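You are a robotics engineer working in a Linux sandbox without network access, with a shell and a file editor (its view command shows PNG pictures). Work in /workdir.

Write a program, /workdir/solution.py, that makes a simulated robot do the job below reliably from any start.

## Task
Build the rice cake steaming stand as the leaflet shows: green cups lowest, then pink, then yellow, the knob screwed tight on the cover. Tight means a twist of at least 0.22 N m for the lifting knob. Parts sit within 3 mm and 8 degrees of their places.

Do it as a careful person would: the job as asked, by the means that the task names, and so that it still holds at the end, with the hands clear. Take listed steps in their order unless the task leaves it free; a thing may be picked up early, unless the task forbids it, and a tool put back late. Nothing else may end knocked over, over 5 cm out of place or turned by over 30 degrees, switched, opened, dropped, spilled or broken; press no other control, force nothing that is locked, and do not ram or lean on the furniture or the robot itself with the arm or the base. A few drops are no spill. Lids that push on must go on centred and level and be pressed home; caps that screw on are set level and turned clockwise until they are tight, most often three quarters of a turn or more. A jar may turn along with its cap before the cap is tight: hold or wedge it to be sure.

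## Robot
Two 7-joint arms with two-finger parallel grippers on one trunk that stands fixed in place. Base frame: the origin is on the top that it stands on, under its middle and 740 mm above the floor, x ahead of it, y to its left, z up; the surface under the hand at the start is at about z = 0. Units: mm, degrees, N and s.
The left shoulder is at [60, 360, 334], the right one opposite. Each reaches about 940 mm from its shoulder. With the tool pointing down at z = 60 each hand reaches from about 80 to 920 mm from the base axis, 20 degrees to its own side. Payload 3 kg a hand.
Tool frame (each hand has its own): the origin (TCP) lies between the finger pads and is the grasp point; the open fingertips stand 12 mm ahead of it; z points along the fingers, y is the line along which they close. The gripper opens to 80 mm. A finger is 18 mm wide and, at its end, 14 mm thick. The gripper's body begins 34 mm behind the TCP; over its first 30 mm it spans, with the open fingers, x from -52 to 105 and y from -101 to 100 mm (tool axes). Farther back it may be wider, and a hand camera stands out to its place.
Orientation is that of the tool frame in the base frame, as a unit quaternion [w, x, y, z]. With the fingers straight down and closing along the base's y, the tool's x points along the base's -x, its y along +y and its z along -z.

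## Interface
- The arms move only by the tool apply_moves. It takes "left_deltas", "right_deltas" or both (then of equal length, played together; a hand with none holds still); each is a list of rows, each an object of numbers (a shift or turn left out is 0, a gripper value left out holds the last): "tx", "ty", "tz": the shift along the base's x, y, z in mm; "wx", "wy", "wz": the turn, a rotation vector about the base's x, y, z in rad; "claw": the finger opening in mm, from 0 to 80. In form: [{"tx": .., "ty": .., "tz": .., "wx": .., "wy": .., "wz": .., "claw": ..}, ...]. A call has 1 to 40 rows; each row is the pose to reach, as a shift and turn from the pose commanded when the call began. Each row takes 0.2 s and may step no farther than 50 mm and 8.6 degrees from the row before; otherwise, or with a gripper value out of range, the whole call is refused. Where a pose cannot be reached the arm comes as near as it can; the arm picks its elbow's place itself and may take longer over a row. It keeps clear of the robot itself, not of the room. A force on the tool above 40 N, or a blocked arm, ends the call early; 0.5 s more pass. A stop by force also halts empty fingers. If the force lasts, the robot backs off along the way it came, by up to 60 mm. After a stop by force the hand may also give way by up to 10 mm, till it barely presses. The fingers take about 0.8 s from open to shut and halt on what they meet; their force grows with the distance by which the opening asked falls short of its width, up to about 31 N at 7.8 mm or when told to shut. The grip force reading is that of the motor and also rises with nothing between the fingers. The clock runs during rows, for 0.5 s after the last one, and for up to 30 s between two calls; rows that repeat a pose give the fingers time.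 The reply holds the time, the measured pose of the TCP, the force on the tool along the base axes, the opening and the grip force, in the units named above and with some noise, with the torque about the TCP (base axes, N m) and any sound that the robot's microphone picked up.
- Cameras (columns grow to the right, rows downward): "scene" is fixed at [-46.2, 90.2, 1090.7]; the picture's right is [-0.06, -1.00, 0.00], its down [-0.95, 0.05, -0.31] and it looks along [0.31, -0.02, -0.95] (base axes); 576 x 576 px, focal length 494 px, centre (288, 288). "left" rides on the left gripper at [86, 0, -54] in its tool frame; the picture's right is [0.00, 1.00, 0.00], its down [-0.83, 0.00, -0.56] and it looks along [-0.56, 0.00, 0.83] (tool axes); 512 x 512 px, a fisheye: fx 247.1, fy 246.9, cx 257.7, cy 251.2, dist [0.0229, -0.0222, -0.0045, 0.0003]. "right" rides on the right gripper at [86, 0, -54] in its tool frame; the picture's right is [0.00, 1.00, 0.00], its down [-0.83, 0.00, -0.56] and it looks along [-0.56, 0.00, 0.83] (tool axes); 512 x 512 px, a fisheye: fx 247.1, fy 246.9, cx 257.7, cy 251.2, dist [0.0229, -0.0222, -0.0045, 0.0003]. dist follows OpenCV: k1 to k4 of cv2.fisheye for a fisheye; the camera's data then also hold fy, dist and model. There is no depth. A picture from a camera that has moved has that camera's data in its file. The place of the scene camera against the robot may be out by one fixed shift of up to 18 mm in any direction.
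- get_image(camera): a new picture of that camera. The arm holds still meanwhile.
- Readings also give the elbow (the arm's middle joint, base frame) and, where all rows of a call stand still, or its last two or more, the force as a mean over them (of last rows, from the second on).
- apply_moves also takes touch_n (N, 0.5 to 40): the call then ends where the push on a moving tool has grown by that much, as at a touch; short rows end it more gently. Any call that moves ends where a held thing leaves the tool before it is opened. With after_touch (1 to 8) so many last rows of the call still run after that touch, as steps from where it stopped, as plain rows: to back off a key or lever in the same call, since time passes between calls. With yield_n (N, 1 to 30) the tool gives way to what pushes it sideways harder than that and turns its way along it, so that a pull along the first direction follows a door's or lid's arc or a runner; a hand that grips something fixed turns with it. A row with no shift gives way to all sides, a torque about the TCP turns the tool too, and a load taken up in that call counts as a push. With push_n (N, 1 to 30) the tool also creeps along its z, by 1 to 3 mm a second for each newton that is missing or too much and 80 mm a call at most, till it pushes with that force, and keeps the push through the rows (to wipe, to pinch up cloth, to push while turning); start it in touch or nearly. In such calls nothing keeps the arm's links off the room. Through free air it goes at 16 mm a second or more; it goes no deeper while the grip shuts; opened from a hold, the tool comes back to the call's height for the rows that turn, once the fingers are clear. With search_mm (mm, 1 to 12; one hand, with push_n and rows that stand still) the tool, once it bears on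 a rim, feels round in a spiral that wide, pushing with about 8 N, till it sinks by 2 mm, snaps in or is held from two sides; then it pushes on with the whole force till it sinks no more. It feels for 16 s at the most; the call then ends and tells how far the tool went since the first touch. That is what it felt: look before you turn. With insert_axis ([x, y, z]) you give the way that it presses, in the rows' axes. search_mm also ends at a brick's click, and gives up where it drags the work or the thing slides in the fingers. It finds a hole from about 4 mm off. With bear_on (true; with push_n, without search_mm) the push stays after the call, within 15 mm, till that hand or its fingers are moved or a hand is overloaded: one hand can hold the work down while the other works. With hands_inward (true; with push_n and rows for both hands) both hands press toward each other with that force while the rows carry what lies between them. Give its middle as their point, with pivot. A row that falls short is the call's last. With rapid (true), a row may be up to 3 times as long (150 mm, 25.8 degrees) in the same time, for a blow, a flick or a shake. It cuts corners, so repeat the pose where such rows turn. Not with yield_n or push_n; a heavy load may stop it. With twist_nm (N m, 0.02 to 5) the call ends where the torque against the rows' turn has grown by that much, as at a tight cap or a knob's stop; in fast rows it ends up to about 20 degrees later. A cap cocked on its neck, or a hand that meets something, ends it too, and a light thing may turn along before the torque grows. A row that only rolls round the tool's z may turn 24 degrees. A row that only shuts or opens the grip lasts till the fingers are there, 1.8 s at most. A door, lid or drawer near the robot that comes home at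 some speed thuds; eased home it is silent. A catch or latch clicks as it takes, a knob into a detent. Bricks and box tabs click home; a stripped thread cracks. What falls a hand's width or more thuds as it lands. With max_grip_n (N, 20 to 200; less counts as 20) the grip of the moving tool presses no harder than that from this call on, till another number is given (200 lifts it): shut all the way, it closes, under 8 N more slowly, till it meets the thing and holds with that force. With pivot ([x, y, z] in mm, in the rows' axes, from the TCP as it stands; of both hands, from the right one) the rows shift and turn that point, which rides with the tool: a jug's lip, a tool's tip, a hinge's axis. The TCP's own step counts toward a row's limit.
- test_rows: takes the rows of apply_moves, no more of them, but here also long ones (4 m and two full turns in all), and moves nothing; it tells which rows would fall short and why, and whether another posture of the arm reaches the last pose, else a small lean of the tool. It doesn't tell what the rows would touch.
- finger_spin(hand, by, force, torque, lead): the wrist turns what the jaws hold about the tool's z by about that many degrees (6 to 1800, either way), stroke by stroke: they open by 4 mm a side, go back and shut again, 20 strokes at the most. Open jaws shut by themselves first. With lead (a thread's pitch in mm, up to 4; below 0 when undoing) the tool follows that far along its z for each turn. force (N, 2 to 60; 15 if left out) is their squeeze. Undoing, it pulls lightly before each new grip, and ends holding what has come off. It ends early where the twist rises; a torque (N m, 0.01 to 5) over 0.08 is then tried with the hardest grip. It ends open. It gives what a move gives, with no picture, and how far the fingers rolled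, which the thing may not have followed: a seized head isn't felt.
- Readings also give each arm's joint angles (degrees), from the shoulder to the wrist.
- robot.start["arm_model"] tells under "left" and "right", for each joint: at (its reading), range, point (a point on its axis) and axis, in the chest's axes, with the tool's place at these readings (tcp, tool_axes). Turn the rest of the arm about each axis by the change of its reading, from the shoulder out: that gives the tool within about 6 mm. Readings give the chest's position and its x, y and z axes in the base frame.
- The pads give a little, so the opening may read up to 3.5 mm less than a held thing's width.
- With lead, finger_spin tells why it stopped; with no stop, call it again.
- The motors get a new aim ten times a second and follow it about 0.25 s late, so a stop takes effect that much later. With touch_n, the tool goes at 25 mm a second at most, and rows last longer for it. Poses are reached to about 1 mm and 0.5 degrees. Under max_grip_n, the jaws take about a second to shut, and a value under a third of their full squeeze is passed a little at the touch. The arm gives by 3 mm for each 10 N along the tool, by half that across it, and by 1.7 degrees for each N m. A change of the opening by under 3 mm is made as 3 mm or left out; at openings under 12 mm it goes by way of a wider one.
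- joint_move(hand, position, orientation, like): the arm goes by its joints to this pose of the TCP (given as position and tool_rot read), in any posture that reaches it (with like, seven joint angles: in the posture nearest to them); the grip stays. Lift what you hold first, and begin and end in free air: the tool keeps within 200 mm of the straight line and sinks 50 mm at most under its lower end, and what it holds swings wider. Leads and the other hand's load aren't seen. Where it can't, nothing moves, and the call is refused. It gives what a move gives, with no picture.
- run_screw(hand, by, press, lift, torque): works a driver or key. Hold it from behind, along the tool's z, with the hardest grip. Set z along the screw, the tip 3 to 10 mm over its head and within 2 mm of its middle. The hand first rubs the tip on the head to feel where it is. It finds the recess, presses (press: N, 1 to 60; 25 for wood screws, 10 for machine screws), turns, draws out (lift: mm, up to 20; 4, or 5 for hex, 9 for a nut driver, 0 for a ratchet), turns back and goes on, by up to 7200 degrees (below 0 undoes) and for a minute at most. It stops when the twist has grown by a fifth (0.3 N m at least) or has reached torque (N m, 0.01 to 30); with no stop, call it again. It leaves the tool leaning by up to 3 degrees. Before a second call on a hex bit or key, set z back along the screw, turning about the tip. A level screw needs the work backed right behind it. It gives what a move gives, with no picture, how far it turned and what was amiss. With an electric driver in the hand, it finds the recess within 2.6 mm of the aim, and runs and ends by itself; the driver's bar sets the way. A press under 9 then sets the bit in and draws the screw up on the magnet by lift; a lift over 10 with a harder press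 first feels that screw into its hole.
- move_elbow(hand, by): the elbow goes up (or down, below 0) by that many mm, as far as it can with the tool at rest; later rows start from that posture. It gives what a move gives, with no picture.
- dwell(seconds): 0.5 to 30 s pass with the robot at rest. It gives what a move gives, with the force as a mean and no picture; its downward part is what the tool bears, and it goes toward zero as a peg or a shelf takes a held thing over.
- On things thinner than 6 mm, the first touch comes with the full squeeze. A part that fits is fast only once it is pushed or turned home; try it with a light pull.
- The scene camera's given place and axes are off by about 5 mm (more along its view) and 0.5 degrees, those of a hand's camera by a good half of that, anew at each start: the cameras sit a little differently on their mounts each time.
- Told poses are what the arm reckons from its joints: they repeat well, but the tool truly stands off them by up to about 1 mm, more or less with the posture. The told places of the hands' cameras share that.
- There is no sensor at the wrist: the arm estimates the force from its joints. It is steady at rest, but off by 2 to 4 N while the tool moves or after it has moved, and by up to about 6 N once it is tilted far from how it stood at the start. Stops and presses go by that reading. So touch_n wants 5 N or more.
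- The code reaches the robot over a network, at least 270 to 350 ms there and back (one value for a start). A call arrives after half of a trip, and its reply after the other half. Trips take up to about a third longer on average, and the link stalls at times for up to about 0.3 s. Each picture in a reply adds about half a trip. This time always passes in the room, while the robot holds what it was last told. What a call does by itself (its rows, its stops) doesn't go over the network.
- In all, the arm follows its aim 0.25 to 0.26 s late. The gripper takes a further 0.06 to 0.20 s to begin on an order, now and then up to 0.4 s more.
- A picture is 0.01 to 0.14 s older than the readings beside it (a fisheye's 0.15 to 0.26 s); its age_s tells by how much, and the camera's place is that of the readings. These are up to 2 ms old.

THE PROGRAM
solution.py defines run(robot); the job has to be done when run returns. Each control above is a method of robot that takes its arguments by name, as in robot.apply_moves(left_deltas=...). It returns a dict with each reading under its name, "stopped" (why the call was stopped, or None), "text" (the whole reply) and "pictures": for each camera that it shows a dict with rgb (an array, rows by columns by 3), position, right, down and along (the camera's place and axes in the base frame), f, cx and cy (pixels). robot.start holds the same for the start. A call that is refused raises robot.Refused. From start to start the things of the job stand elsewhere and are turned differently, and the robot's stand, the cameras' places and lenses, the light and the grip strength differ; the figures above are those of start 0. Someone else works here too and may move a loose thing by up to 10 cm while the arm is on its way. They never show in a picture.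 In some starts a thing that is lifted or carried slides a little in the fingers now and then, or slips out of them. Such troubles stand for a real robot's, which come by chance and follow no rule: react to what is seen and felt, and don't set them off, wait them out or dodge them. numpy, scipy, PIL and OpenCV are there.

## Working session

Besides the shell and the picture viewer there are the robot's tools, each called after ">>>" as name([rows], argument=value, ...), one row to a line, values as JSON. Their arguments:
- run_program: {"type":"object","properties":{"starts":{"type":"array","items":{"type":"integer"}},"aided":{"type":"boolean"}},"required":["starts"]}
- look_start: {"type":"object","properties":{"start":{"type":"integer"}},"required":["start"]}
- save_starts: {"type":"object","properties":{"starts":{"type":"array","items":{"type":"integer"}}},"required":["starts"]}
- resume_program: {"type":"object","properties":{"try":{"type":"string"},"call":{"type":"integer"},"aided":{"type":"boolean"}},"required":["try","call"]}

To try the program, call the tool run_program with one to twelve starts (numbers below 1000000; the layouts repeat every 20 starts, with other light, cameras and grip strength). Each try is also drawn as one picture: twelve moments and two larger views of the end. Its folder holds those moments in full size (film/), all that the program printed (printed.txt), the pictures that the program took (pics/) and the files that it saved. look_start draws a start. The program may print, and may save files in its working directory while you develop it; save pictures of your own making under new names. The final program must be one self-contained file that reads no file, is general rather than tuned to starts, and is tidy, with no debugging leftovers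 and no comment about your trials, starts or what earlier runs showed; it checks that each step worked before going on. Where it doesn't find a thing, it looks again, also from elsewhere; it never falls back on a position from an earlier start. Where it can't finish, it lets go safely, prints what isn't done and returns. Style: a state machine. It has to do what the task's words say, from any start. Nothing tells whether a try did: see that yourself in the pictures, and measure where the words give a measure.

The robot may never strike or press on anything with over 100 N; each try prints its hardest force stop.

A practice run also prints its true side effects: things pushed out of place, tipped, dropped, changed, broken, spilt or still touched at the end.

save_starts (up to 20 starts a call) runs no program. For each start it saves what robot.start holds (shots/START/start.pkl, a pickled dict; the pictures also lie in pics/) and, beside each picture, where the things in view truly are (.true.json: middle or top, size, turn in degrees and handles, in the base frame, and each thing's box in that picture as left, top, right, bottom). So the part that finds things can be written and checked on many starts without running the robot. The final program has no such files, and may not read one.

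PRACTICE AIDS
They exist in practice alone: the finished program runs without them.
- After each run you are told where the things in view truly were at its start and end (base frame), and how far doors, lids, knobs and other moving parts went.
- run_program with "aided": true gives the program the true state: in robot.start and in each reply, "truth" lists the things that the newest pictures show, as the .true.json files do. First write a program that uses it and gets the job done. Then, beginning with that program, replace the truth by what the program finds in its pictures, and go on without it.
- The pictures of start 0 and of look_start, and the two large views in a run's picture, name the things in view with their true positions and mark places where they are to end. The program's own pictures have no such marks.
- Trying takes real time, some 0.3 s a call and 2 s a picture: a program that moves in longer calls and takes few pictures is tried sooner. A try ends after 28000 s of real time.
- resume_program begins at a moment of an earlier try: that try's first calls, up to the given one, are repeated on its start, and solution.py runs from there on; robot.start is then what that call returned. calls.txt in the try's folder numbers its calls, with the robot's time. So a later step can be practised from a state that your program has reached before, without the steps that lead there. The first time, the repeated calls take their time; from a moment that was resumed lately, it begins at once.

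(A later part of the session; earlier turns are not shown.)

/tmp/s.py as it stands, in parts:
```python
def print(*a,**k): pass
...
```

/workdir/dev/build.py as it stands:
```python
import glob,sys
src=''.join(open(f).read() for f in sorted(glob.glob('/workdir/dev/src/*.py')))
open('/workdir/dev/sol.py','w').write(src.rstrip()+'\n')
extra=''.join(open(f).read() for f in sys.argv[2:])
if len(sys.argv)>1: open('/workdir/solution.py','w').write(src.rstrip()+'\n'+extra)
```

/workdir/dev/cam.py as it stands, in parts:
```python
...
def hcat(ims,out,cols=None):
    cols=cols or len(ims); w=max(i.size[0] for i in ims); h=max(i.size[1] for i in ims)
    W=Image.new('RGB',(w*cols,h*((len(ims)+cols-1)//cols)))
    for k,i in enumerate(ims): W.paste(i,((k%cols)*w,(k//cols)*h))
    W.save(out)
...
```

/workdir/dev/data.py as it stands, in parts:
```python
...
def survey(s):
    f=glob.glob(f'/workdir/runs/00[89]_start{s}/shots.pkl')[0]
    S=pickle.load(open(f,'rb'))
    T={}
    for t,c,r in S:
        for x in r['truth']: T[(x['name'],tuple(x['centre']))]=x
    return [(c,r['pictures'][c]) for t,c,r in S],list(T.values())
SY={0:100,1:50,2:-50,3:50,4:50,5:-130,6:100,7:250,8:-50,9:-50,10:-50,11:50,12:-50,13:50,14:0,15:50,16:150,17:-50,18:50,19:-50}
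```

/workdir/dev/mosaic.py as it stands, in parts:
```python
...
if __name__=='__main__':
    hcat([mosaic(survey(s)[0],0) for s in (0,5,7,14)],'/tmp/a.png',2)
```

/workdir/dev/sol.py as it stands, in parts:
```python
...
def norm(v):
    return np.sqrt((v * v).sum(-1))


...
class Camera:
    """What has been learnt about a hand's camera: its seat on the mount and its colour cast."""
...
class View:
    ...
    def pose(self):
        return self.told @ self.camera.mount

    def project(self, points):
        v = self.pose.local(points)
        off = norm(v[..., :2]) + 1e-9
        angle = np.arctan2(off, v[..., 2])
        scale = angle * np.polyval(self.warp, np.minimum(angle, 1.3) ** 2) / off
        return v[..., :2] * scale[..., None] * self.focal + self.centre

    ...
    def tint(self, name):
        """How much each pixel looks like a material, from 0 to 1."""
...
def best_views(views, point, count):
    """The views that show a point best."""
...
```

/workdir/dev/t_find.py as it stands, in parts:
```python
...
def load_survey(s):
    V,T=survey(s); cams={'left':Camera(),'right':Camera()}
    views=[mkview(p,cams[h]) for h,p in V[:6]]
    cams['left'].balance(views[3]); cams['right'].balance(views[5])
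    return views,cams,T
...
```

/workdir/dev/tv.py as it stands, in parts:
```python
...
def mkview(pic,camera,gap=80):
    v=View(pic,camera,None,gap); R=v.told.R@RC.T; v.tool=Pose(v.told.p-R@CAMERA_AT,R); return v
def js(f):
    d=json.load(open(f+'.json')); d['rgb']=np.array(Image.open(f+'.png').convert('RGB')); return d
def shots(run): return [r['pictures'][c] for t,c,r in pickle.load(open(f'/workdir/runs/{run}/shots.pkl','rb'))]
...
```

```bash
cd /workdir/dev; cat src/45_find.py; cat tv.py t_find.py data.py mini.py
```

```text
# ---------------------------------------------------------------- finding things

CELL = 3.0


def bench_grid(y, half_length):
    xs, ys = np.meshgrid(np.arange(110, 725, CELL), np.arange(y - half_length, y + half_length, CELL))
    return np.stack([xs, ys, 0 * xs], -1)


def from_above(views, grid, images, masks):
    """Lays one image for each view on a level grid; the nearest view counts most. Gives values
    from -1 to 1, and 0 where nothing is seen."""
    total, weights = 0.0, 1e-9
    for view, image, mask in zip(views, images, masks):
        pixels = view.project(grid)
        sight = grid - view.pose.p
        weight = read(mask, pixels) * (sight[..., 2] < -0.3 * norm(sight)) * (400 / norm(sight)) ** 6
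        total, weights = total + weight * (2 * read(image, pixels) - 1), weights + weight
    return (total / weights).astype(np.float32)


def find_board(views):
    grid = bench_grid(0, 900) + BOARD_TOP * UP
    bare = [v.open * (sum(v.tint(name) for name in ('black', *COLOURS)) < 0.3) for v in views]
    wood = from_above(views, grid, [v.tint('wood') for v in views], [m.astype(np.uint8) for m in bare])
    size = tuple(int(n) for n in 2 * (BOARD_HALF // CELL) + 1)
    match = cv2.boxFilter(wood, -1, size, borderType=cv2.BORDER_CONSTANT)
    return grid.reshape(-1, 3)[match.argmax(), :2] if match.max() > 0.3 else None


def best_views(views, point, count):
    """The views that show a point best."""
    def remoteness(view):
        off_centre = norm(view.project(point) - view.centre) / 258
        return norm(point - view.pose.p) * (1 + off_centre ** 4)

    showing = [v for v in views if read(v.open, v.project(point[None]))[0]]
    return sorted(showing, key=remoteness)[:count]


def bore_yaw(part, views, others, held=False):
    """Turns a plate or the base about its axis till its square stands on the pictures' edges."""
    start, scores = part.pose, []
    angles = np.arange(-45, 45, 3.0)
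    for angle in angles:
        part.pose, score = start @ level(0, 0, 0, angle), 0
        for view in views:
            _, _, pixels, normals, ends = trace(view, part, others, held)
            if not ends.all():
                across = pixels[~ends, None] + np.array([[-0.8], [0.8]]) * normals[~ends, None]
                score += np.sqrt(norm(np.diff(read(view.contrast, across), axis=1))).sum()
        scores.append(score)
    part.pose = start @ level(0, 0, 0, angles[np.argmax(scores)])


def resting(kind, colour, R, view, point, floor):
    """A part that rests on the floor, with the given axes, where the view sees the point."""
    part = Part(kind, Pose(np.zeros(3), R), colour)
    rise = floor - part.underside()
    eye = view.pose.p
    mark = part.pose.p if kind in (*PLATES, 'base') else part.middle
    seen_at = eye + (point - eye) * (mark[2] + rise + 3 - eye[2]) / (point[2] - eye[2])
    part.pose += np.r_[seen_at[:2] - mark[:2], rise]
    return part


def silhouette_match(part, views, others):
    """The share of the material close around a part that the part accounts for."""
    inside = around = 0.0
    for view in views:
        mask = np.zeros_like(view.open)
        view.cover(mask, part, 1, 2 + int(2000 / norm(part.middle - view.pose.p)))
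        view.cover(mask, part, 2, 1)
        for other in others:
            if other is not part and in_line(view.pose.p, other, part):
                view.cover(mask, other, 0, 1)
        tint = view.tint(material(part))[(mask * view.open) > 0]
        inside, around = inside + tint @ (mask[(mask * view.open) > 0] == 2), around + tint.sum()
    return inside / (around + 1e-6)


def identify(kind, colour, point, views, others, floors, thorough=False):
    """Tries a kind of part in the ways that it can lie at a point; gives the best one and its mark."""
    views = best_views(views, point, 3)
    if not views:
        return None, 0
    flat = kind in (*PLATES, 'base')
    spread = (12, 12, 2, 2, 2, 20) if kind == 'base' else (12, 12, 5, 12, 12, 20)

    def tried(axes, reaches):
        results = []
        for R, floor in itertools.product(axes, floors):
            part = resting(kind, colour, R, views[0], point, floor)
            fit([part], views, others, spread, reaches)
            results.append((part, mark(part)))
        return sorted(results, key=lambda result: -result[1])

    def mark(part):
        share, count = support(part, views, others)
        astray = min(abs(part.underside() - floor) for floor in (0, BOARD_TOP, *floors))
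        share *= min(1, count / (50 if flat else 25)) * np.clip(1.4 - astray / 20, 0, 1)
        return share if flat else share * silhouette_match(part, views, others) ** 2

    yaws = (0, 22, 45, 67) if kind == 'tier' else (0,)
    results = tried([about_z(yaw) for yaw in yaws], (12, 8, 5, 3.5, 2.5, 1.5))
    if not flat and (thorough or results[0][1] < 0.8 or results[0][0].pose.tilt > 12):
        axes = [about_z(way) @ about_y(tilt) for tilt in (50, 90, 130) for way in range(0, 360, 45)]
        for part, _ in tried(axes + [about_y(180)], (8, 5, 3.5))[:4]:
            fit([part], views, others, spread, (5, 3.5, 2.5, 1.5))
            results.append((part, mark(part)))
    return max(results, key=lambda result: result[1])


def discover(views, room, known, wanted):
    """Finds parts that the known ones do not account for. Wanted is a list of (kind, colour)."""
    found, wanted = [], list(wanted)
    masks = [view.open.copy() for view in views]

    def blank(part):
        for view, mask in zip(views, masks):
            view.cover(mask, part, 0, 3)

    for view, mask in zip(views, masks):
        for strip in np.array_split(room.leaflet.reshape(22, 30, 3), 6, axis=1):
            view.paint(mask, strip.reshape(-1, 3), 0, 8)
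    for part in known:
        blank(part)
    grid = bench_grid(room.board[1], 660)
    searches = [('steel', 18, 72, 0.45, [('tier', ''), ('cover', ''), ('base', '')])]
    searches += [(colour, 32, 24, 0.1, [('cup', colour)]) for colour in COLOURS]
    searches += [('black', 24, 15, 0.45, [('knob', '')])]
    for tint, height, radius, least, sorts in searches:
        tried = np.zeros(grid.shape[:2], bool)
        offsets = CELL * np.hypot(*np.mgrid[-32:33, -32:33])
        core, halo = offsets < radius, (offsets > radius + 5) & (offsets < radius + 14)
        kernel = (core / core.sum() - (tint not in COLOURS) * 0.7 * halo / halo.sum()).astype(np.float32)
        for _ in range(12):
            if not any(sort in wanted for sort in sorts):
                break
            amount = from_above(views, grid + height * UP, [v.tint(tint) for v in views], masks)
            amount = np.where(amount == 0, 0, (amount + 1) / 2)
            match = np.where(tried, 0, cv2.filter2D(amount, -1, kernel))
            if match.max() < least:
                break
            point = grid.reshape(-1, 3)[match.argmax()] + height * UP
            tried |= norm(grid[..., :2] - point[:2]) < 1.2 * radius
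            floors = {float(room.floor(point, margin)) for margin in (-15, 15)}
            for sort in sorts:
                part, mark = identify(*sort, point, views, known + found, floors)
                if mark > (0.7 if tint == 'steel' else 0.4):
                    if sort in wanted:
                        wanted.remove(sort)
                        found.append(part)
                    blank(part)
                    part.mark = mark
                    break
    return found


from sol import *
import pickle,json
from PIL import Image
from cam import hcat
from data import survey,SY
_u,_,_v=np.linalg.svd(np.array([[0,-.83,-.56],[1,0,0],[0,-.56,.83]])); RC=_u@_v
def mkview(pic,camera,gap=80):
    v=View(pic,camera,None,gap); R=v.told.R@RC.T; v.tool=Pose(v.told.p-R@CAMERA_AT,R); return v
def js(f):
    d=json.load(open(f+'.json')); d['rgb']=np.array(Image.open(f+'.png').convert('RGB')); return d
def shots(run): return [r['pictures'][c] for t,c,r in pickle.load(open(f'/workdir/runs/{run}/shots.pkl','rb'))]
def draw(view,parts,others=(),held=False,size=500,crop=True,tint=None,gamma=1):
    U=[trace(view,p,others,held) for p in parts]
    u=np.concatenate([t[2] for t in U]+[np.zeros((0,2))]); e=np.concatenate([t[4] for t in U]+[np.zeros(0,bool)])
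    if crop and len(u): lo=u.min(0)-10; sz=(u.max(0)-u.min(0)).max()+20
    else: lo=np.zeros(2); sz=512
    sc=size/sz
    src=(255*(view.rgb/255)**gamma).astype(np.uint8) if tint is None else np.repeat((view.tint(tint)*255).astype(np.uint8)[...,None],3,2)
    im=cv2.warpAffine(src,np.array([[sc,0,-lo[0]*sc],[0,sc,-lo[1]*sc]]),(size,size),flags=cv2.INTER_CUBIC)
    for a,b in zip(u,e): cv2.circle(im,tuple(np.round((a-lo)*sc).astype(int)),1,(255,0,255) if b else (0,120,255),-1)
    return Image.fromarray(im)
def desc(p): return f'{p.name} {np.round(p.pose.p,1)} tilt {p.pose.tilt:.1f} yaw {wrap(p.pose.yaw,90):.1f}'
from tv import *
import time,sys
KIT=[('base','')]+[('tier','')]*3+[('cover',''),('knob','')]+[('cup',c) for c in COLOURS for _ in range(4)]
def load_survey(s):
    V,T=survey(s); cams={'left':Camera(),'right':Camera()}
    views=[mkview(p,cams[h]) for h,p in V[:6]]
    cams['left'].balance(views[3]); cams['right'].balance(views[5])
    return views,cams,T
if __name__=='__main__':
  for s in map(int,sys.argv[1:]):
    views,cams,T=load_survey(s); t=time.time()
    b=find_board([views[3],views[5]]); room=Room(b,[0,0]); F=discover(views,room,[],KIT); dt=time.time()-t
    out=[]
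    for x in T:
        c=np.array(x['centre']); m=[p for p in F if p.kind==x['name'].split()[-1] and (p.kind!='cup' or p.colour==x['name'].split()[0])]
        p=min(m,key=lambda p:norm(p.middle-c),default=None)
        if p is None or norm(p.middle-c)>12 or abs(p.pose.tilt-x['tilt'])>8 or p.mark<.6: out.append(f"{x['name']} {c} t{x['tilt']} -> {desc(p) if p else None} {p.mark if p else 0:.2f}")
    print(s,b-[0,SY[s]],len(F),f'{dt:.1f}s',[f'{desc(p)} {p.mark:.2f}' for p in F if p.kind in('base','knob')],*out,sep=' | ',flush=True)
import pickle,glob,numpy as np
def survey(s):
    f=glob.glob(f'/workdir/runs/00[89]_start{s}/shots.pkl')[0]
    S=pickle.load(open(f,'rb'))
    T={}
    for t,c,r in S:
        for x in r['truth']: T[(x['name'],tuple(x['centre']))]=x
    return [(c,r['pictures'][c]) for t,c,r in S],list(T.values())
SY={0:100,1:50,2:-50,3:50,4:50,5:-130,6:100,7:250,8:-50,9:-50,10:-50,11:50,12:-50,13:50,14:0,15:50,16:150,17:-50,18:50,19:-50}
import numpy as np, pickle, os, time
from scipy.spatial.transform import Rotation as Rot

def quat_R(q): return Rot.from_quat([q[1],q[2],q[3],q[0]]).as_matrix()
def Rz(a): return Rot.from_euler('z',a,degrees=True).as_matrix()
def Ry(a): return Rot.from_euler('y',a,degrees=True).as_matrix()
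def Rx(a): return Rot.from_euler('x',a,degrees=True).as_matrix()
DOWN=np.diag([-1.,1,-1])
def tool(yaw=0,lean=0):
    # lean>0: fingers point forward (along the heading), wrist back
    return Rz(yaw)@Ry(-lean)@DOWN
class Rig:
    def __init__(s,robot):
        s.r=robot; s.last=robot.start; s.shots=[]
    def pose(s,h): return np.array(s.last[h+'_position'],float),quat_R(s.last[h+'_tool_rot'])
    def go(s,h,p,R=None,claw=None,step=45,ang=8,**kw):
        p0,R0=s.pose(h)
        if R is None: R=R0
        d=np.array(p,float)-p0; w=Rot.from_matrix(R@R0.T).as_rotvec()
        n=max(1,int(np.ceil(max(np.linalg.norm(d)/step,np.degrees(np.linalg.norm(w))/ang))))
        rows=[]
        for i in range(1,n+1):
            f=i/n
            row=dict(tx=d[0]*f,ty=d[1]*f,tz=d[2]*f,wx=w[0]*f,wy=w[1]*f,wz=w[2]*f)
            row={k:float(v) for k,v in row.items()}
            if claw is not None: row['claw']=claw
            rows.append(row)
        t=time.time()
        s.last=s.r.apply_moves(**{h+'_deltas':rows},**kw)
        p1,R1=s.pose(h)
        print('go',h,np.round(p,1),'err',np.round(p1-p,1),round(np.degrees(Rot.from_matrix(R1@R.T).magnitude()),2),s.last['stopped'],s.last[h+'_joint angles'],list(s.last.get('pictures',{})),'F',s.last[h+'_wrist_force'],'t',s.last['clock'],round(time.time()-t,1))
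        return s.last
    def snap(s,c,tag=''):
        t=time.time()
        r=s.r.get_image(camera=c)
        s.shots.append((tag,c,r))
        if 'left_position' in r: s.last=r
        print('snap',c,tag,round(time.time()-t,1))
        return r
    def view(s,h,target,dist,yaw,lean):
        R=tool(yaw,lean)
        along=R@np.array([-.56,0,.83]); cam=np.array(target,float)-dist*along
        p=cam-R@np.array([86,0,-54.])
        s.go(h,p,R); return s.snap(h,f'{target} {dist} {yaw} {lean}')
    def save(s,name='shots.pkl'):
        pickle.dump(s.shots,open(name,'wb'))
def R_quat(R):
    x,y,z,w=Rot.from_matrix(R).as_quat(); return [float(w),float(x),float(y),float(z)]
def best_q(h,p,R,q0):
    Q=ik(h,np.array(p,float),R)
    if len(Q)==0: return None
    mg=np.minimum(Q-LIM[:,0],LIM[:,1]-Q).min(1); _,_,e,w=fk(h,Q)
    c=np.abs(Q-q0).sum(1)*0.15+3*np.maximum(0,20-mg)-0.3*e[:,2]+2*np.maximum(0,abs(Q[:,2])-35)
    return Q[np.argmin(c)]
def jgo(s,h,p,R,q=None):
    if q is None: q=best_q(h,p,R,np.array(s.last[h+'_joint angles']))
    if q is None: print('no ik',h,p); return None
    t=time.time()
    try: s.last=s.r.joint_move(hand=h,position=[float(v) for v in p],orientation=R_quat(R),like=[float(v) for v in q])
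    except s.r.Refused as e:
        print('refused',h,np.round(p),np.round(q),e); return None
    p1,R1=s.pose(h)
    print('jgo',h,np.round(p,1),'err',np.round(p1-p,1),round(np.degrees(Rot.from_matrix(R1@R.T).magnitude()),2),s.last['stopped'],np.round(q,1),s.last[h+'_joint angles'],'F',s.last[h+'_wrist_force'],'t',s.last['clock'],round(time.time()-t,1))
    return s.last
Rig.jgo=jgo
def jview(s,h,target,dist,yaw,lean):
    R=tool(yaw,lean)
    along=R@np.array([-.56,0,.83]); cam=np.array(target,float)-dist*along
    p=cam-R@np.array([86,0,-54.])
    if s.jgo(h,p,R): return s.snap(h,f'{target} {dist} {yaw} {lean}')
Rig.jview=jview
def extra(r):
    return [l for l in r['text'].split('\n') if not l.startswith(('clock','left_','right_','chest','left joints','right joints','truth'))]
def grip(s,h,w,**kw):
    s.last=s.r.apply_moves(**{h+'_deltas':[dict(claw=w)]},**kw)
    print('grip',h,w,s.last[h+'_finger_gap'],s.last[h+'_finger_force'],s.last[h+'_position'],s.last[h+'_wrist_force'],s.last['clock'],extra(s.last))
Rig.grip=grip
def tr(s,name,near=None):
    r=s.r.get_image(camera='scene'); s.shots.append(('scene','scene',r))
    for t in r.get('truth',[]):
        if name in t['name'] and (near is None or np.hypot(t['centre'][0]-near[0],t['centre'][1]-near[1])<90): print('   TRUTH',t)
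Rig.tr=tr
_go=Rig.go
def go2(s,*a,**k):
    r=_go(s,*a,**k); e=extra(r)
    if e: print('    ',e)
    return r
Rig.go=go2
```

View /workdir/start0/pics/000_scene.png

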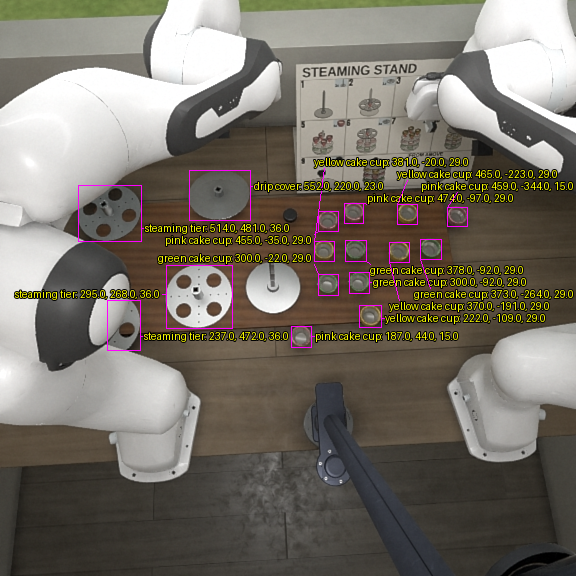

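```bash
cd /workdir/dev; cat cam.py | head -60; python3 - <<'E'
from data import *
for s in range(20):
    V,T=survey(s)
    print(s,SY[s],[ (x['name'],np.round(x['centre']).astype(int).tolist(),x['tilt']) for x in T if x['tilt']>6])
V,T=survey(0)
for x in T: print(x)
E
```

```text
import numpy as np, cv2, pickle
from PIL import Image, ImageDraw
class Cam:
    def __init__(s,p):
        s.rgb=p['rgb']; s.c=np.array(p['position'],float)
        u,_,v=np.linalg.svd(np.array([p['right'],p['down'],p['along']],float).T); s.R=u@v
        s.f=np.array([p['f'],p.get('fy',p['f'])]); s.pp=np.array([p['cx'],p['cy']],float)
        s.k=np.array(p['dist']) if p.get('model')=='fisheye' else None
    def proj(s,P):
        v=(np.asarray(P,float)-s.c)@s.R
        if s.k is None: return v[...,:2]/v[...,2:]*s.f+s.pp-0.5
        r=np.hypot(v[...,0],v[...,1])+1e-9; t=np.arctan2(r,v[...,2]); t2=t*t
        td=t*(1+t2*(s.k[0]+t2*(s.k[1]+t2*(s.k[2]+t2*s.k[3]))))
        return v[...,:2]*(td/r)[...,None]*s.f+s.pp-0.5
    def ray(s,uv):
        m=(np.asarray(uv,float)+0.5-s.pp)/s.f
        if s.k is None: d=np.concatenate([m,np.ones_like(m[...,:1])],-1)
        else:
            td=np.hypot(m[...,0],m[...,1])+1e-9; t=td.copy()
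            for _ in range(8):
                t2=t*t; t=td/(1+t2*(s.k[0]+t2*(s.k[1]+t2*(s.k[2]+t2*s.k[3]))))
            d=np.concatenate([m*(np.sin(t)/td)[...,None],np.cos(t)[...,None]],-1)
        d=d@s.R.T
        return d/np.linalg.norm(d,axis=-1,keepdims=True)
def plane_view(cam,o,ex,ey,xr,yr,scale=4,grid=10):
    xs=np.arange(xr[0],xr[1],1/scale); ys=np.arange(yr[1],yr[0],-1/scale)
    X,Y=np.meshgrid(xs,ys); P=np.array(o)+X[...,None]*np.array(ex)+Y[...,None]*np.array(ey)
    uv=cam.proj(P).astype(np.float32)
    im=Image.fromarray(cv2.remap(cam.rgb,uv[...,0],uv[...,1],cv2.INTER_CUBIC)); d=ImageDraw.Draw(im,'RGBA')
    if grid:
        for x in range(int(np.ceil(xr[0]/grid))*grid,int(xr[1]),grid):
            u=(x-xr[0])*scale; d.line([(u,0),(u,im.size[1])],fill=(0,255,255,60)); d.text((u+1,0),str(x),fill=(255,255,0))
        for y in range(int(np.ceil(yr[0]/grid))*grid,int(yr[1]),grid):
            v=(yr[1]-y)*scale; d.line([(0,v),(im.size[0],v)],fill=(0,255,255,60)); d.text((0,v),str(y),fill=(255,255,0))
    return im
def hcat(ims,out,cols=None):
    cols=cols or len(ims); w=max(i.size[0] for i in ims); h=max(i.size[1] for i in ims)
    W=Image.new('RGB',(w*cols,h*((len(ims)+cols-1)//cols)))
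    for k,i in enumerate(ims): W.paste(i,((k%cols)*w,(k//cols)*h))
    W.save(out)
def load(path):
    return [Cam(r['pictures'][c]) for t,c,r in pickle.load(open(path,'rb'))]
0 100 [('drip cover', [552, 220, 23], 9)]
1 50 []
2 -50 []
3 50 [('yellow cake cup', [200, -354, 19], 54)]
4 50 [('green cake cup', [193, -58, 19], 55), ('steaming tier', [544, 407, 35], 10), ('yellow cake cup', [235, -388, 19], 54)]
5 -130 [('steaming tier', [210, 239, 35], 11), ('green cake cup', [182, -275, 21], 90), ('steaming tier', [453, 280, 35], 10), ('yellow cake cup', [192, -490, 19], 54)]
6 100 []
7 250 [('steaming tier', [204, 608, 34], 10), ('green cake cup', [370, -185, 19], 56), ('green cake cup', [283, -189, 20], 40)]
8 -50 [('steaming tier', [546, 272, 34], 10)]
9 -50 [('green cake cup', [199, -189, 19], 55), ('pink cake cup', [196, -265, 19], 54), ('drip cover', [551, 69, 23], 9)]
10 -50 []
11 50 [('pink cake cup', [199, -291, 19], 55)]
12 -50 [('steaming tier', [545, 310, 35], 10)]
13 50 [('green cake cup', [199, -131, 19], 55), ('drip cover', [552, 218, 23], 9)]
14 0 [('green cake cup', [193, -144, 19], 55), ('steaming tier', [541, 351, 35], 11), ('pink cake cup', [199, -334, 19], 54), ('yellow cake cup', [371, -442, 19], 55)]
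15 50 [('green cake cup', [191, -359, 19], 55), ('drip cover', [556, 152, 22], 9)]
16 150 [('green cake cup', [236, -287, 19], 54), ('yellow cake cup', [193, 63, 19], 55)]
17 -50 [('steaming tier', [210, 289, 35], 11), ('green cake cup', [315, -487, 20], 38), ('yellow cake cup', [197, -374, 20], 38)]
18 50 [('yellow cake cup', [456, -385, 19], 54)]
19 -50 [('steaming tier', [255, 378, 35], 10), ('steaming tier', [205, 158, 35], 10)]
{'name': 'steaming tier', 'centre': [237.0, 472.0, 36.0], 'size': [146.0, 146.0, 44.0], 'yaw': 118.0, 'tilt': 0, 'foot_top_z': [14.0, 58.0]}
{'name': 'green cake cup', 'centre': [378.0, -92.0, 29.0], 'size': [44.0, 42.0, 30.0], 'yaw': -105.0, 'tilt': 0, 'foot_top_z': [14.0, 44.0]}
{'name': 'green cake cup', 'centre': [300.0, -92.0, 29.0], 'size': [44.0, 42.0, 30.0], 'yaw': -91.0, 'tilt': 0, 'foot_top_z': [14.0, 44.0]}
{'name': 'green cake cup', 'centre': [373.0, -264.0, 29.0], 'size': [44.0, 42.0, 30.0], 'yaw': -146.0, 'tilt': 0, 'foot_top_z': [14.0, 44.0]}
{'name': 'green cake cup', 'centre': [300.0, -22.0, 29.0], 'size': [44.0, 42.0, 30.0], 'yaw': -12.0, 'tilt': 0, 'foot_top_z': [14.0, 44.0]}
{'name': 'steaming tier', 'centre': [514.0, 481.0, 36.0], 'size': [146.0, 146.0, 44.0], 'yaw': 32.0, 'tilt': 0, 'foot_top_z': [14.0, 58.0]}
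{'name': 'pink cake cup', 'centre': [455.0, -35.0, 29.0], 'size': [44.0, 42.0, 30.0], 'yaw': -90.0, 'tilt': 0, 'foot_top_z': [14.0, 44.0]}
{'name': 'pink cake cup', 'centre': [187.0, 44.0, 15.0], 'size': [44.0, 42.0, 30.0], 'yaw': -175.0, 'tilt': 0, 'foot_top_z': [0.0, 30.0]}
{'name': 'pink cake cup', 'centre': [474.0, -97.0, 29.0], 'size': [44.0, 42.0, 30.0], 'yaw': 84.0, 'tilt': 0, 'foot_top_z': [14.0, 44.0]}
{'name': 'pink cake cup', 'centre': [459.0, -344.0, 15.0], 'size': [44.0, 42.0, 30.0], 'yaw': 64.0, 'tilt': 0, 'foot_top_z': [0.0, 30.0]}
{'name': 'steaming tier', 'centre': [295.0, 268.0, 36.0], 'size': [146.0, 146.0, 44.0], 'yaw': -90.0, 'tilt': 0, 'foot_top_z': [14.0, 58.0]}
{'name': 'yellow cake cup', 'centre': [222.0, -109.0, 29.0], 'size': [44.0, 42.0, 30.0], 'yaw': 70.0, 'tilt': 0, 'foot_top_z': [14.0, 44.0]}
{'name': 'yellow cake cup', 'centre': [465.0, -223.0, 29.0], 'size': [44.0, 42.0, 30.0], 'yaw': -60.0, 'tilt': 0, 'foot_top_z': [14.0, 44.0]}
{'name': 'yellow cake cup', 'centre': [381.0, -20.0, 29.0], 'size': [44.0, 42.0, 30.0], 'yaw': 43.0, 'tilt': 0, 'foot_top_z': [14.0, 44.0]}
{'name': 'yellow cake cup', 'centre': [370.0, -191.0, 29.0], 'size': [44.0, 42.0, 30.0], 'yaw': -90.0, 'tilt': 0, 'foot_top_z': [14.0, 44.0]}
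{'name': 'drip cover', 'centre': [552.0, 220.0, 23.0], 'size': [146.0, 146.0, 22.0], 'yaw': -30.0, 'tilt': 9, 'foot_top_z': [-4.0, 49.0]}
```

```bash
cd /workdir/dev; python3 build.py; cat > t_c.py <<'E'
from t_find import *
ims=[]
for s in (5,14,17):
    views,cams,T=load_survey(s)
    cups=[x for x in T if 'cup' in x['name']]
    cups.sort(key=lambda x:-x['tilt'])
    for x in cups[:4]:
        c=np.array(x['centre'])
        for v in best_views(views,c,2):
            u=v.project(c); sc=4.5*norm(c-v.pose.p)/380
            M=np.array([[sc,0,80-u[0]*sc],[0,sc,80-u[1]*sc]])
            a=cv2.warpAffine(v.rgb.astype(np.uint8),M,(160,160),flags=cv2.INTER_CUBIC)
            b=cv2.warpAffine((v.tint(x['name'].split()[0])*255).astype(np.uint8),M,(160,160),flags=cv2.INTER_CUBIC)
            ims.append(Image.fromarray(np.vstack([a,np.repeat(b[...,None],3,2)])))
hcat(ims,'/tmp/a.png',8)
E
python3 t_c.py
```

```text
(no output)
```

View /tmp/a.png

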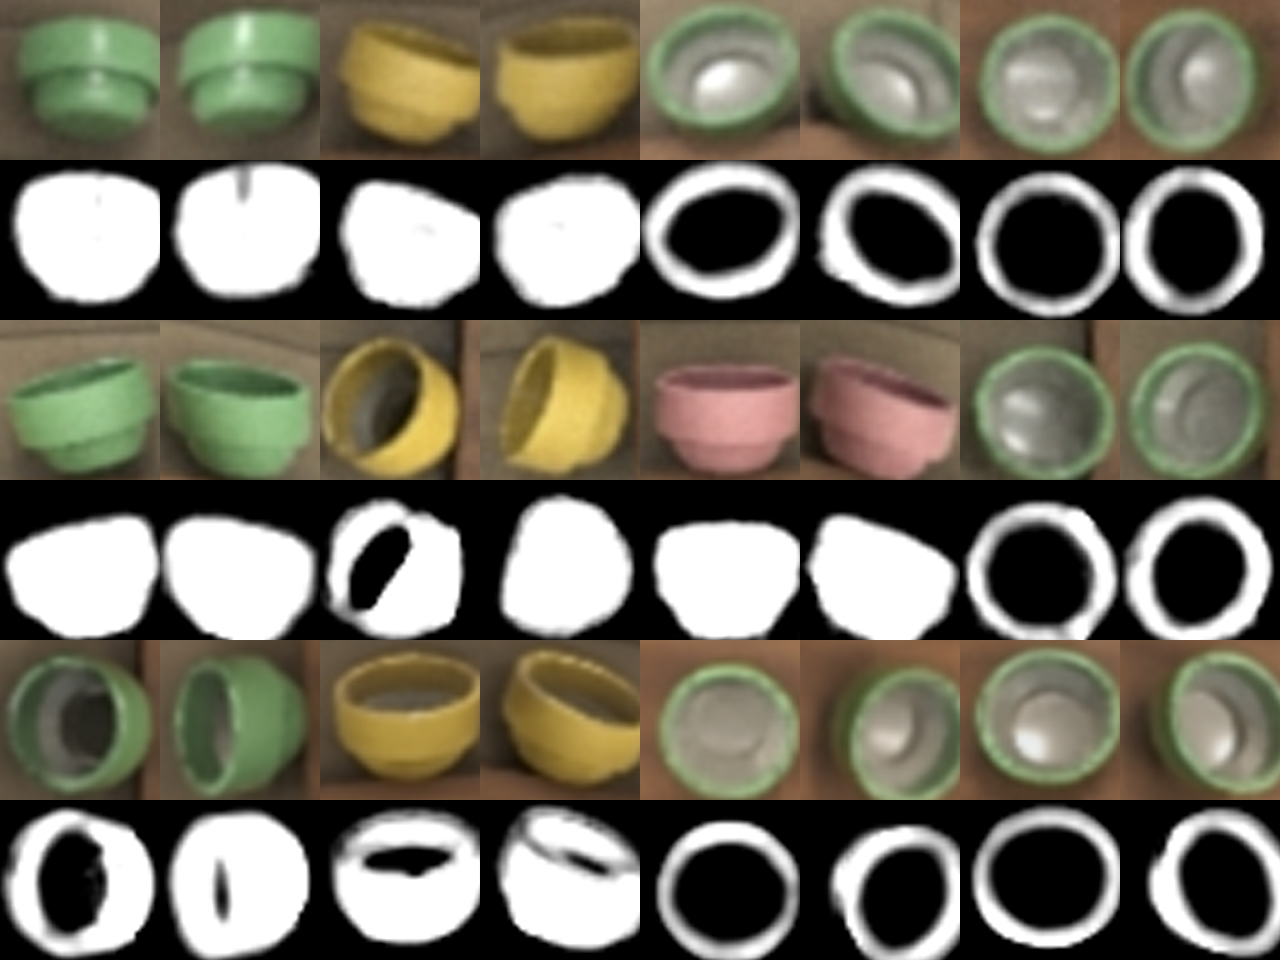

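```bash
cd /workdir/dev; cat > t_c2.py <<'E'
from tv import *
S=shots('004_start0'); cam=Camera()
ims=[]
for i in (21,22,23):
    v=mkview(S[i],cam); ims.append(Image.fromarray(S[i]['rgb'][150:350,156:356]).resize((420,420),Image.BICUBIC))
    print(v.pose.p,v.pose.axis)
for f in ('049','051','053'):
    p=js(f'/workdir/runs/006_start0/pics/{f}_right'); ims.append(Image.fromarray(p['rgb'][230:490,126:386]).resize((420,420),Image.BICUBIC))
hcat(ims,'/tmp/a.png',3)
E
python3 t_c2.py
```

```text
[ 368.6 -343.9  109.1] [ 0.69668122 -0.00167393 -0.71737889]
[ 459.5 -455.8   82.4] [-0.00128285  0.85839152 -0.51299353]
[ 459.5 -481.6   76.1] [-0.0025496   0.91691837 -0.39906666]
```

View /tmp/a.png

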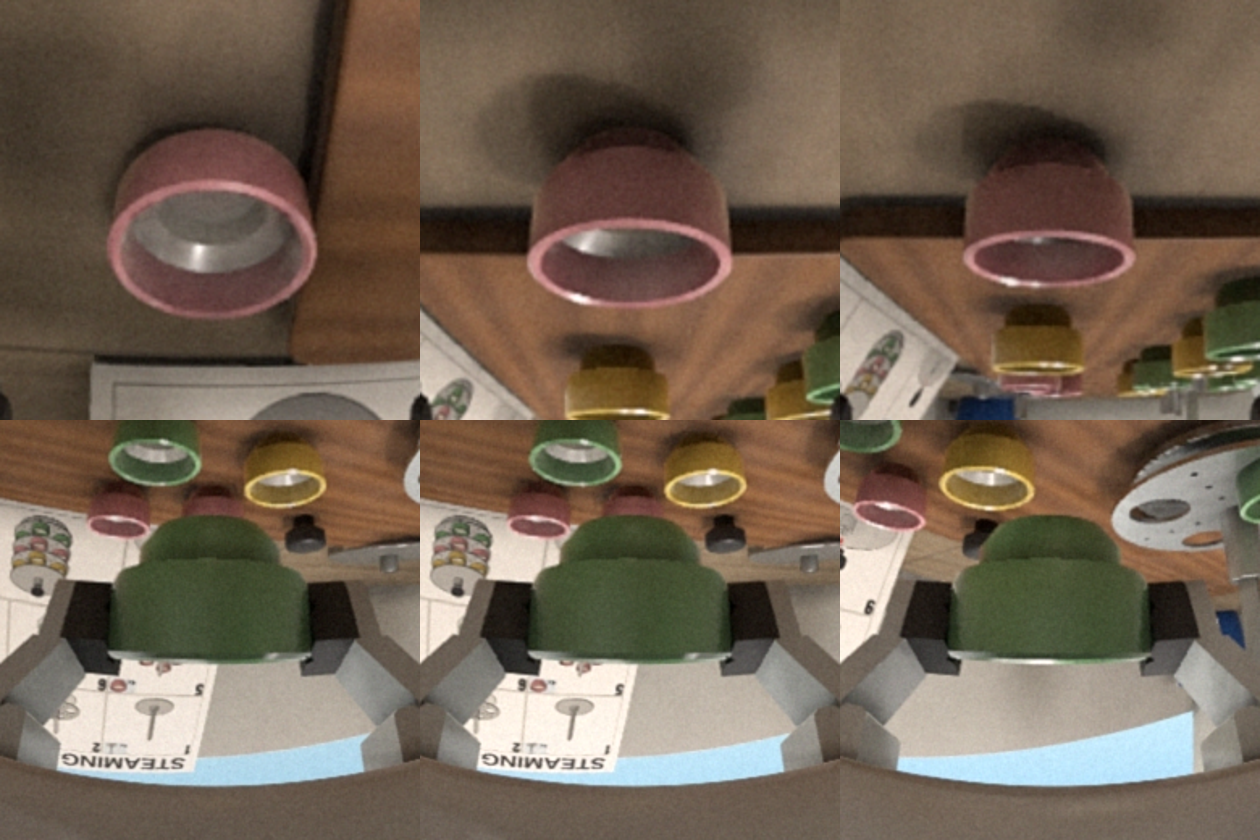

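```bash
cd /workdir/runs; ls; grep -n -i -E "touch|left the|heard|stopp" 005*/printed.txt 006*/printed.txt 007*/printed.txt | cut -c1-260 | head -50; head -8 007*/calls.txt | cut -c1-200
```

```text
002_start4
003_start0
004_start0
005_start0
006_start0
007_start0
008_start0
008_start1
008_start2
008_start3
008_start4
008_start5
008_start6
008_start7
008_start8
008_start9
009_start10
009_start11
009_start12
009_start13
009_start14
009_start15
009_start16
009_start17
009_start18
009_start19
005_start0/printed.txt:4:go left [420 330  15] err [ 0.4 -0.4 11.1] 0.11 stopped in row 7 (left hand): the force on the tool changed by as much as was asked; the commanded pose now lies on the row's line, as far along as the tool got [8.5, 17.0, -1.6, 159.9, 8
005_start0/printed.txt:5:     ["stopped in row 7 (left hand): the force on the tool changed by as much as was asked; the commanded pose now lies on the row's line, as far along as the tool got"]
006_start0/printed.txt:9:grip left 40 40.6 0.1 [304.4, 100.5, 210.9] [1.1, 0.0, 3.1] 17.4 ['heard: thud']
006_start0/printed.txt:26:go right [271.6  67.4  48. ] err [0.5 0.2 5.3] 0.4 stopped in row 8 (right hand): the force on the tool changed by as much as was asked; the commanded pose now lies on the row's line, as far along as the tool got [-68.4, -38.6, 126.0,
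006_start0/printed.txt:27:     ["stopped in row 8 (right hand): the force on the tool changed by as much as was asked; the commanded pose now lies on the row's line, as far along as the tool got"]
006_start0/printed.txt:54:    g.go(Rr,S+[0,0,48],R1,step=3,touch_n=6); g.snap(Rr,'in seat')
007_start0/printed.txt:6:jgo left [420 330 150] err [43.1 49.6 -2.9] 12.05 stopped (left hand): the held thing left the tool; the commanded pose is now the measured one [  2.3 -10.6   2.7 163.1   1.1  27.4 -86. ] [-4.1, -3.7, 1.4, 155.8, -1.3, 27.5, -79.5] F [
007_start0/printed.txt:10:go left [303.7 100.8 169. ] err [ 0.7  0.3 40.3] 0.14 stopped in row 10 (left hand): the force on the tool changed by as much as was asked; the commanded pose now lies on the row's line, as far along as the tool got [40.9, -22.1, 6.4,
007_start0/printed.txt:11:     ["stopped in row 10 (left hand): the force on the tool changed by as much as was asked; the commanded pose now lies on the row's line, as far along as the tool got"]
007_start0/printed.txt:28:grip left 40 40.6 0.0 [298.6, 193.0, 162.4] [1.4, 1.9, -0.3] 40.7 ['heard: thud']
007_start0/printed.txt:37:go left [235.4 471.7 130. ] err [-0.4 -0.6 -8.8] 0.2 stopped in row 2 (left hand): the held thing left the tool; the commanded pose is now the measured one [49.6, -10.3, -72.7, 161.3, 154.5, -23.8, 29.2] [] F [2.3, -1.2, 0.1] t 58.7 2
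007_start0/printed.txt:38:     ['stopped in row 2 (left hand): the held thing left the tool; the commanded pose is now the measured one']
007_start0/printed.txt:43:go left [303.7 100.8 169. ] err [ 0.3  0.  40.4] 0.16 stopped in row 10 (left hand): the force on the tool changed by as much as was asked; the commanded pose now lies on the row's line, as far along as the tool got [55.5, -22.2, -9.7
007_start0/printed.txt:44:     ["stopped in row 10 (left hand): the force on the tool changed by as much as was asked; the commanded pose now lies on the row's line, as far along as the tool got"]
007_start0/printed.txt:57:grip left 40 40.6 0.0 [304.4, 101.0, 184.1] [0.3, -0.6, 2.8] 92.2 ['heard: thud']
007_start0/printed.txt:75:go left [303.7 100.8 208. ] err [0.5 0.5 9.9] 0.11 stopped in row 11 (left hand): the force on the tool changed by as much as was asked; the commanded pose now lies on the row's line, as far along as the tool got [41.5, -23.4, 5.6, 16
007_start0/printed.txt:76:     ["stopped in row 11 (left hand): the force on the tool changed by as much as was asked; the commanded pose now lies on the row's line, as far along as the tool got"]
1 1.1 s apply_moves
2 4.4 s joint_move
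3 5.8 s apply_moves
4 7.3 s apply_moves
5 8.6 s apply_moves
6 10.2 s joint_move
7 12.0 s joint_move
8 13.8 s joint_move
```

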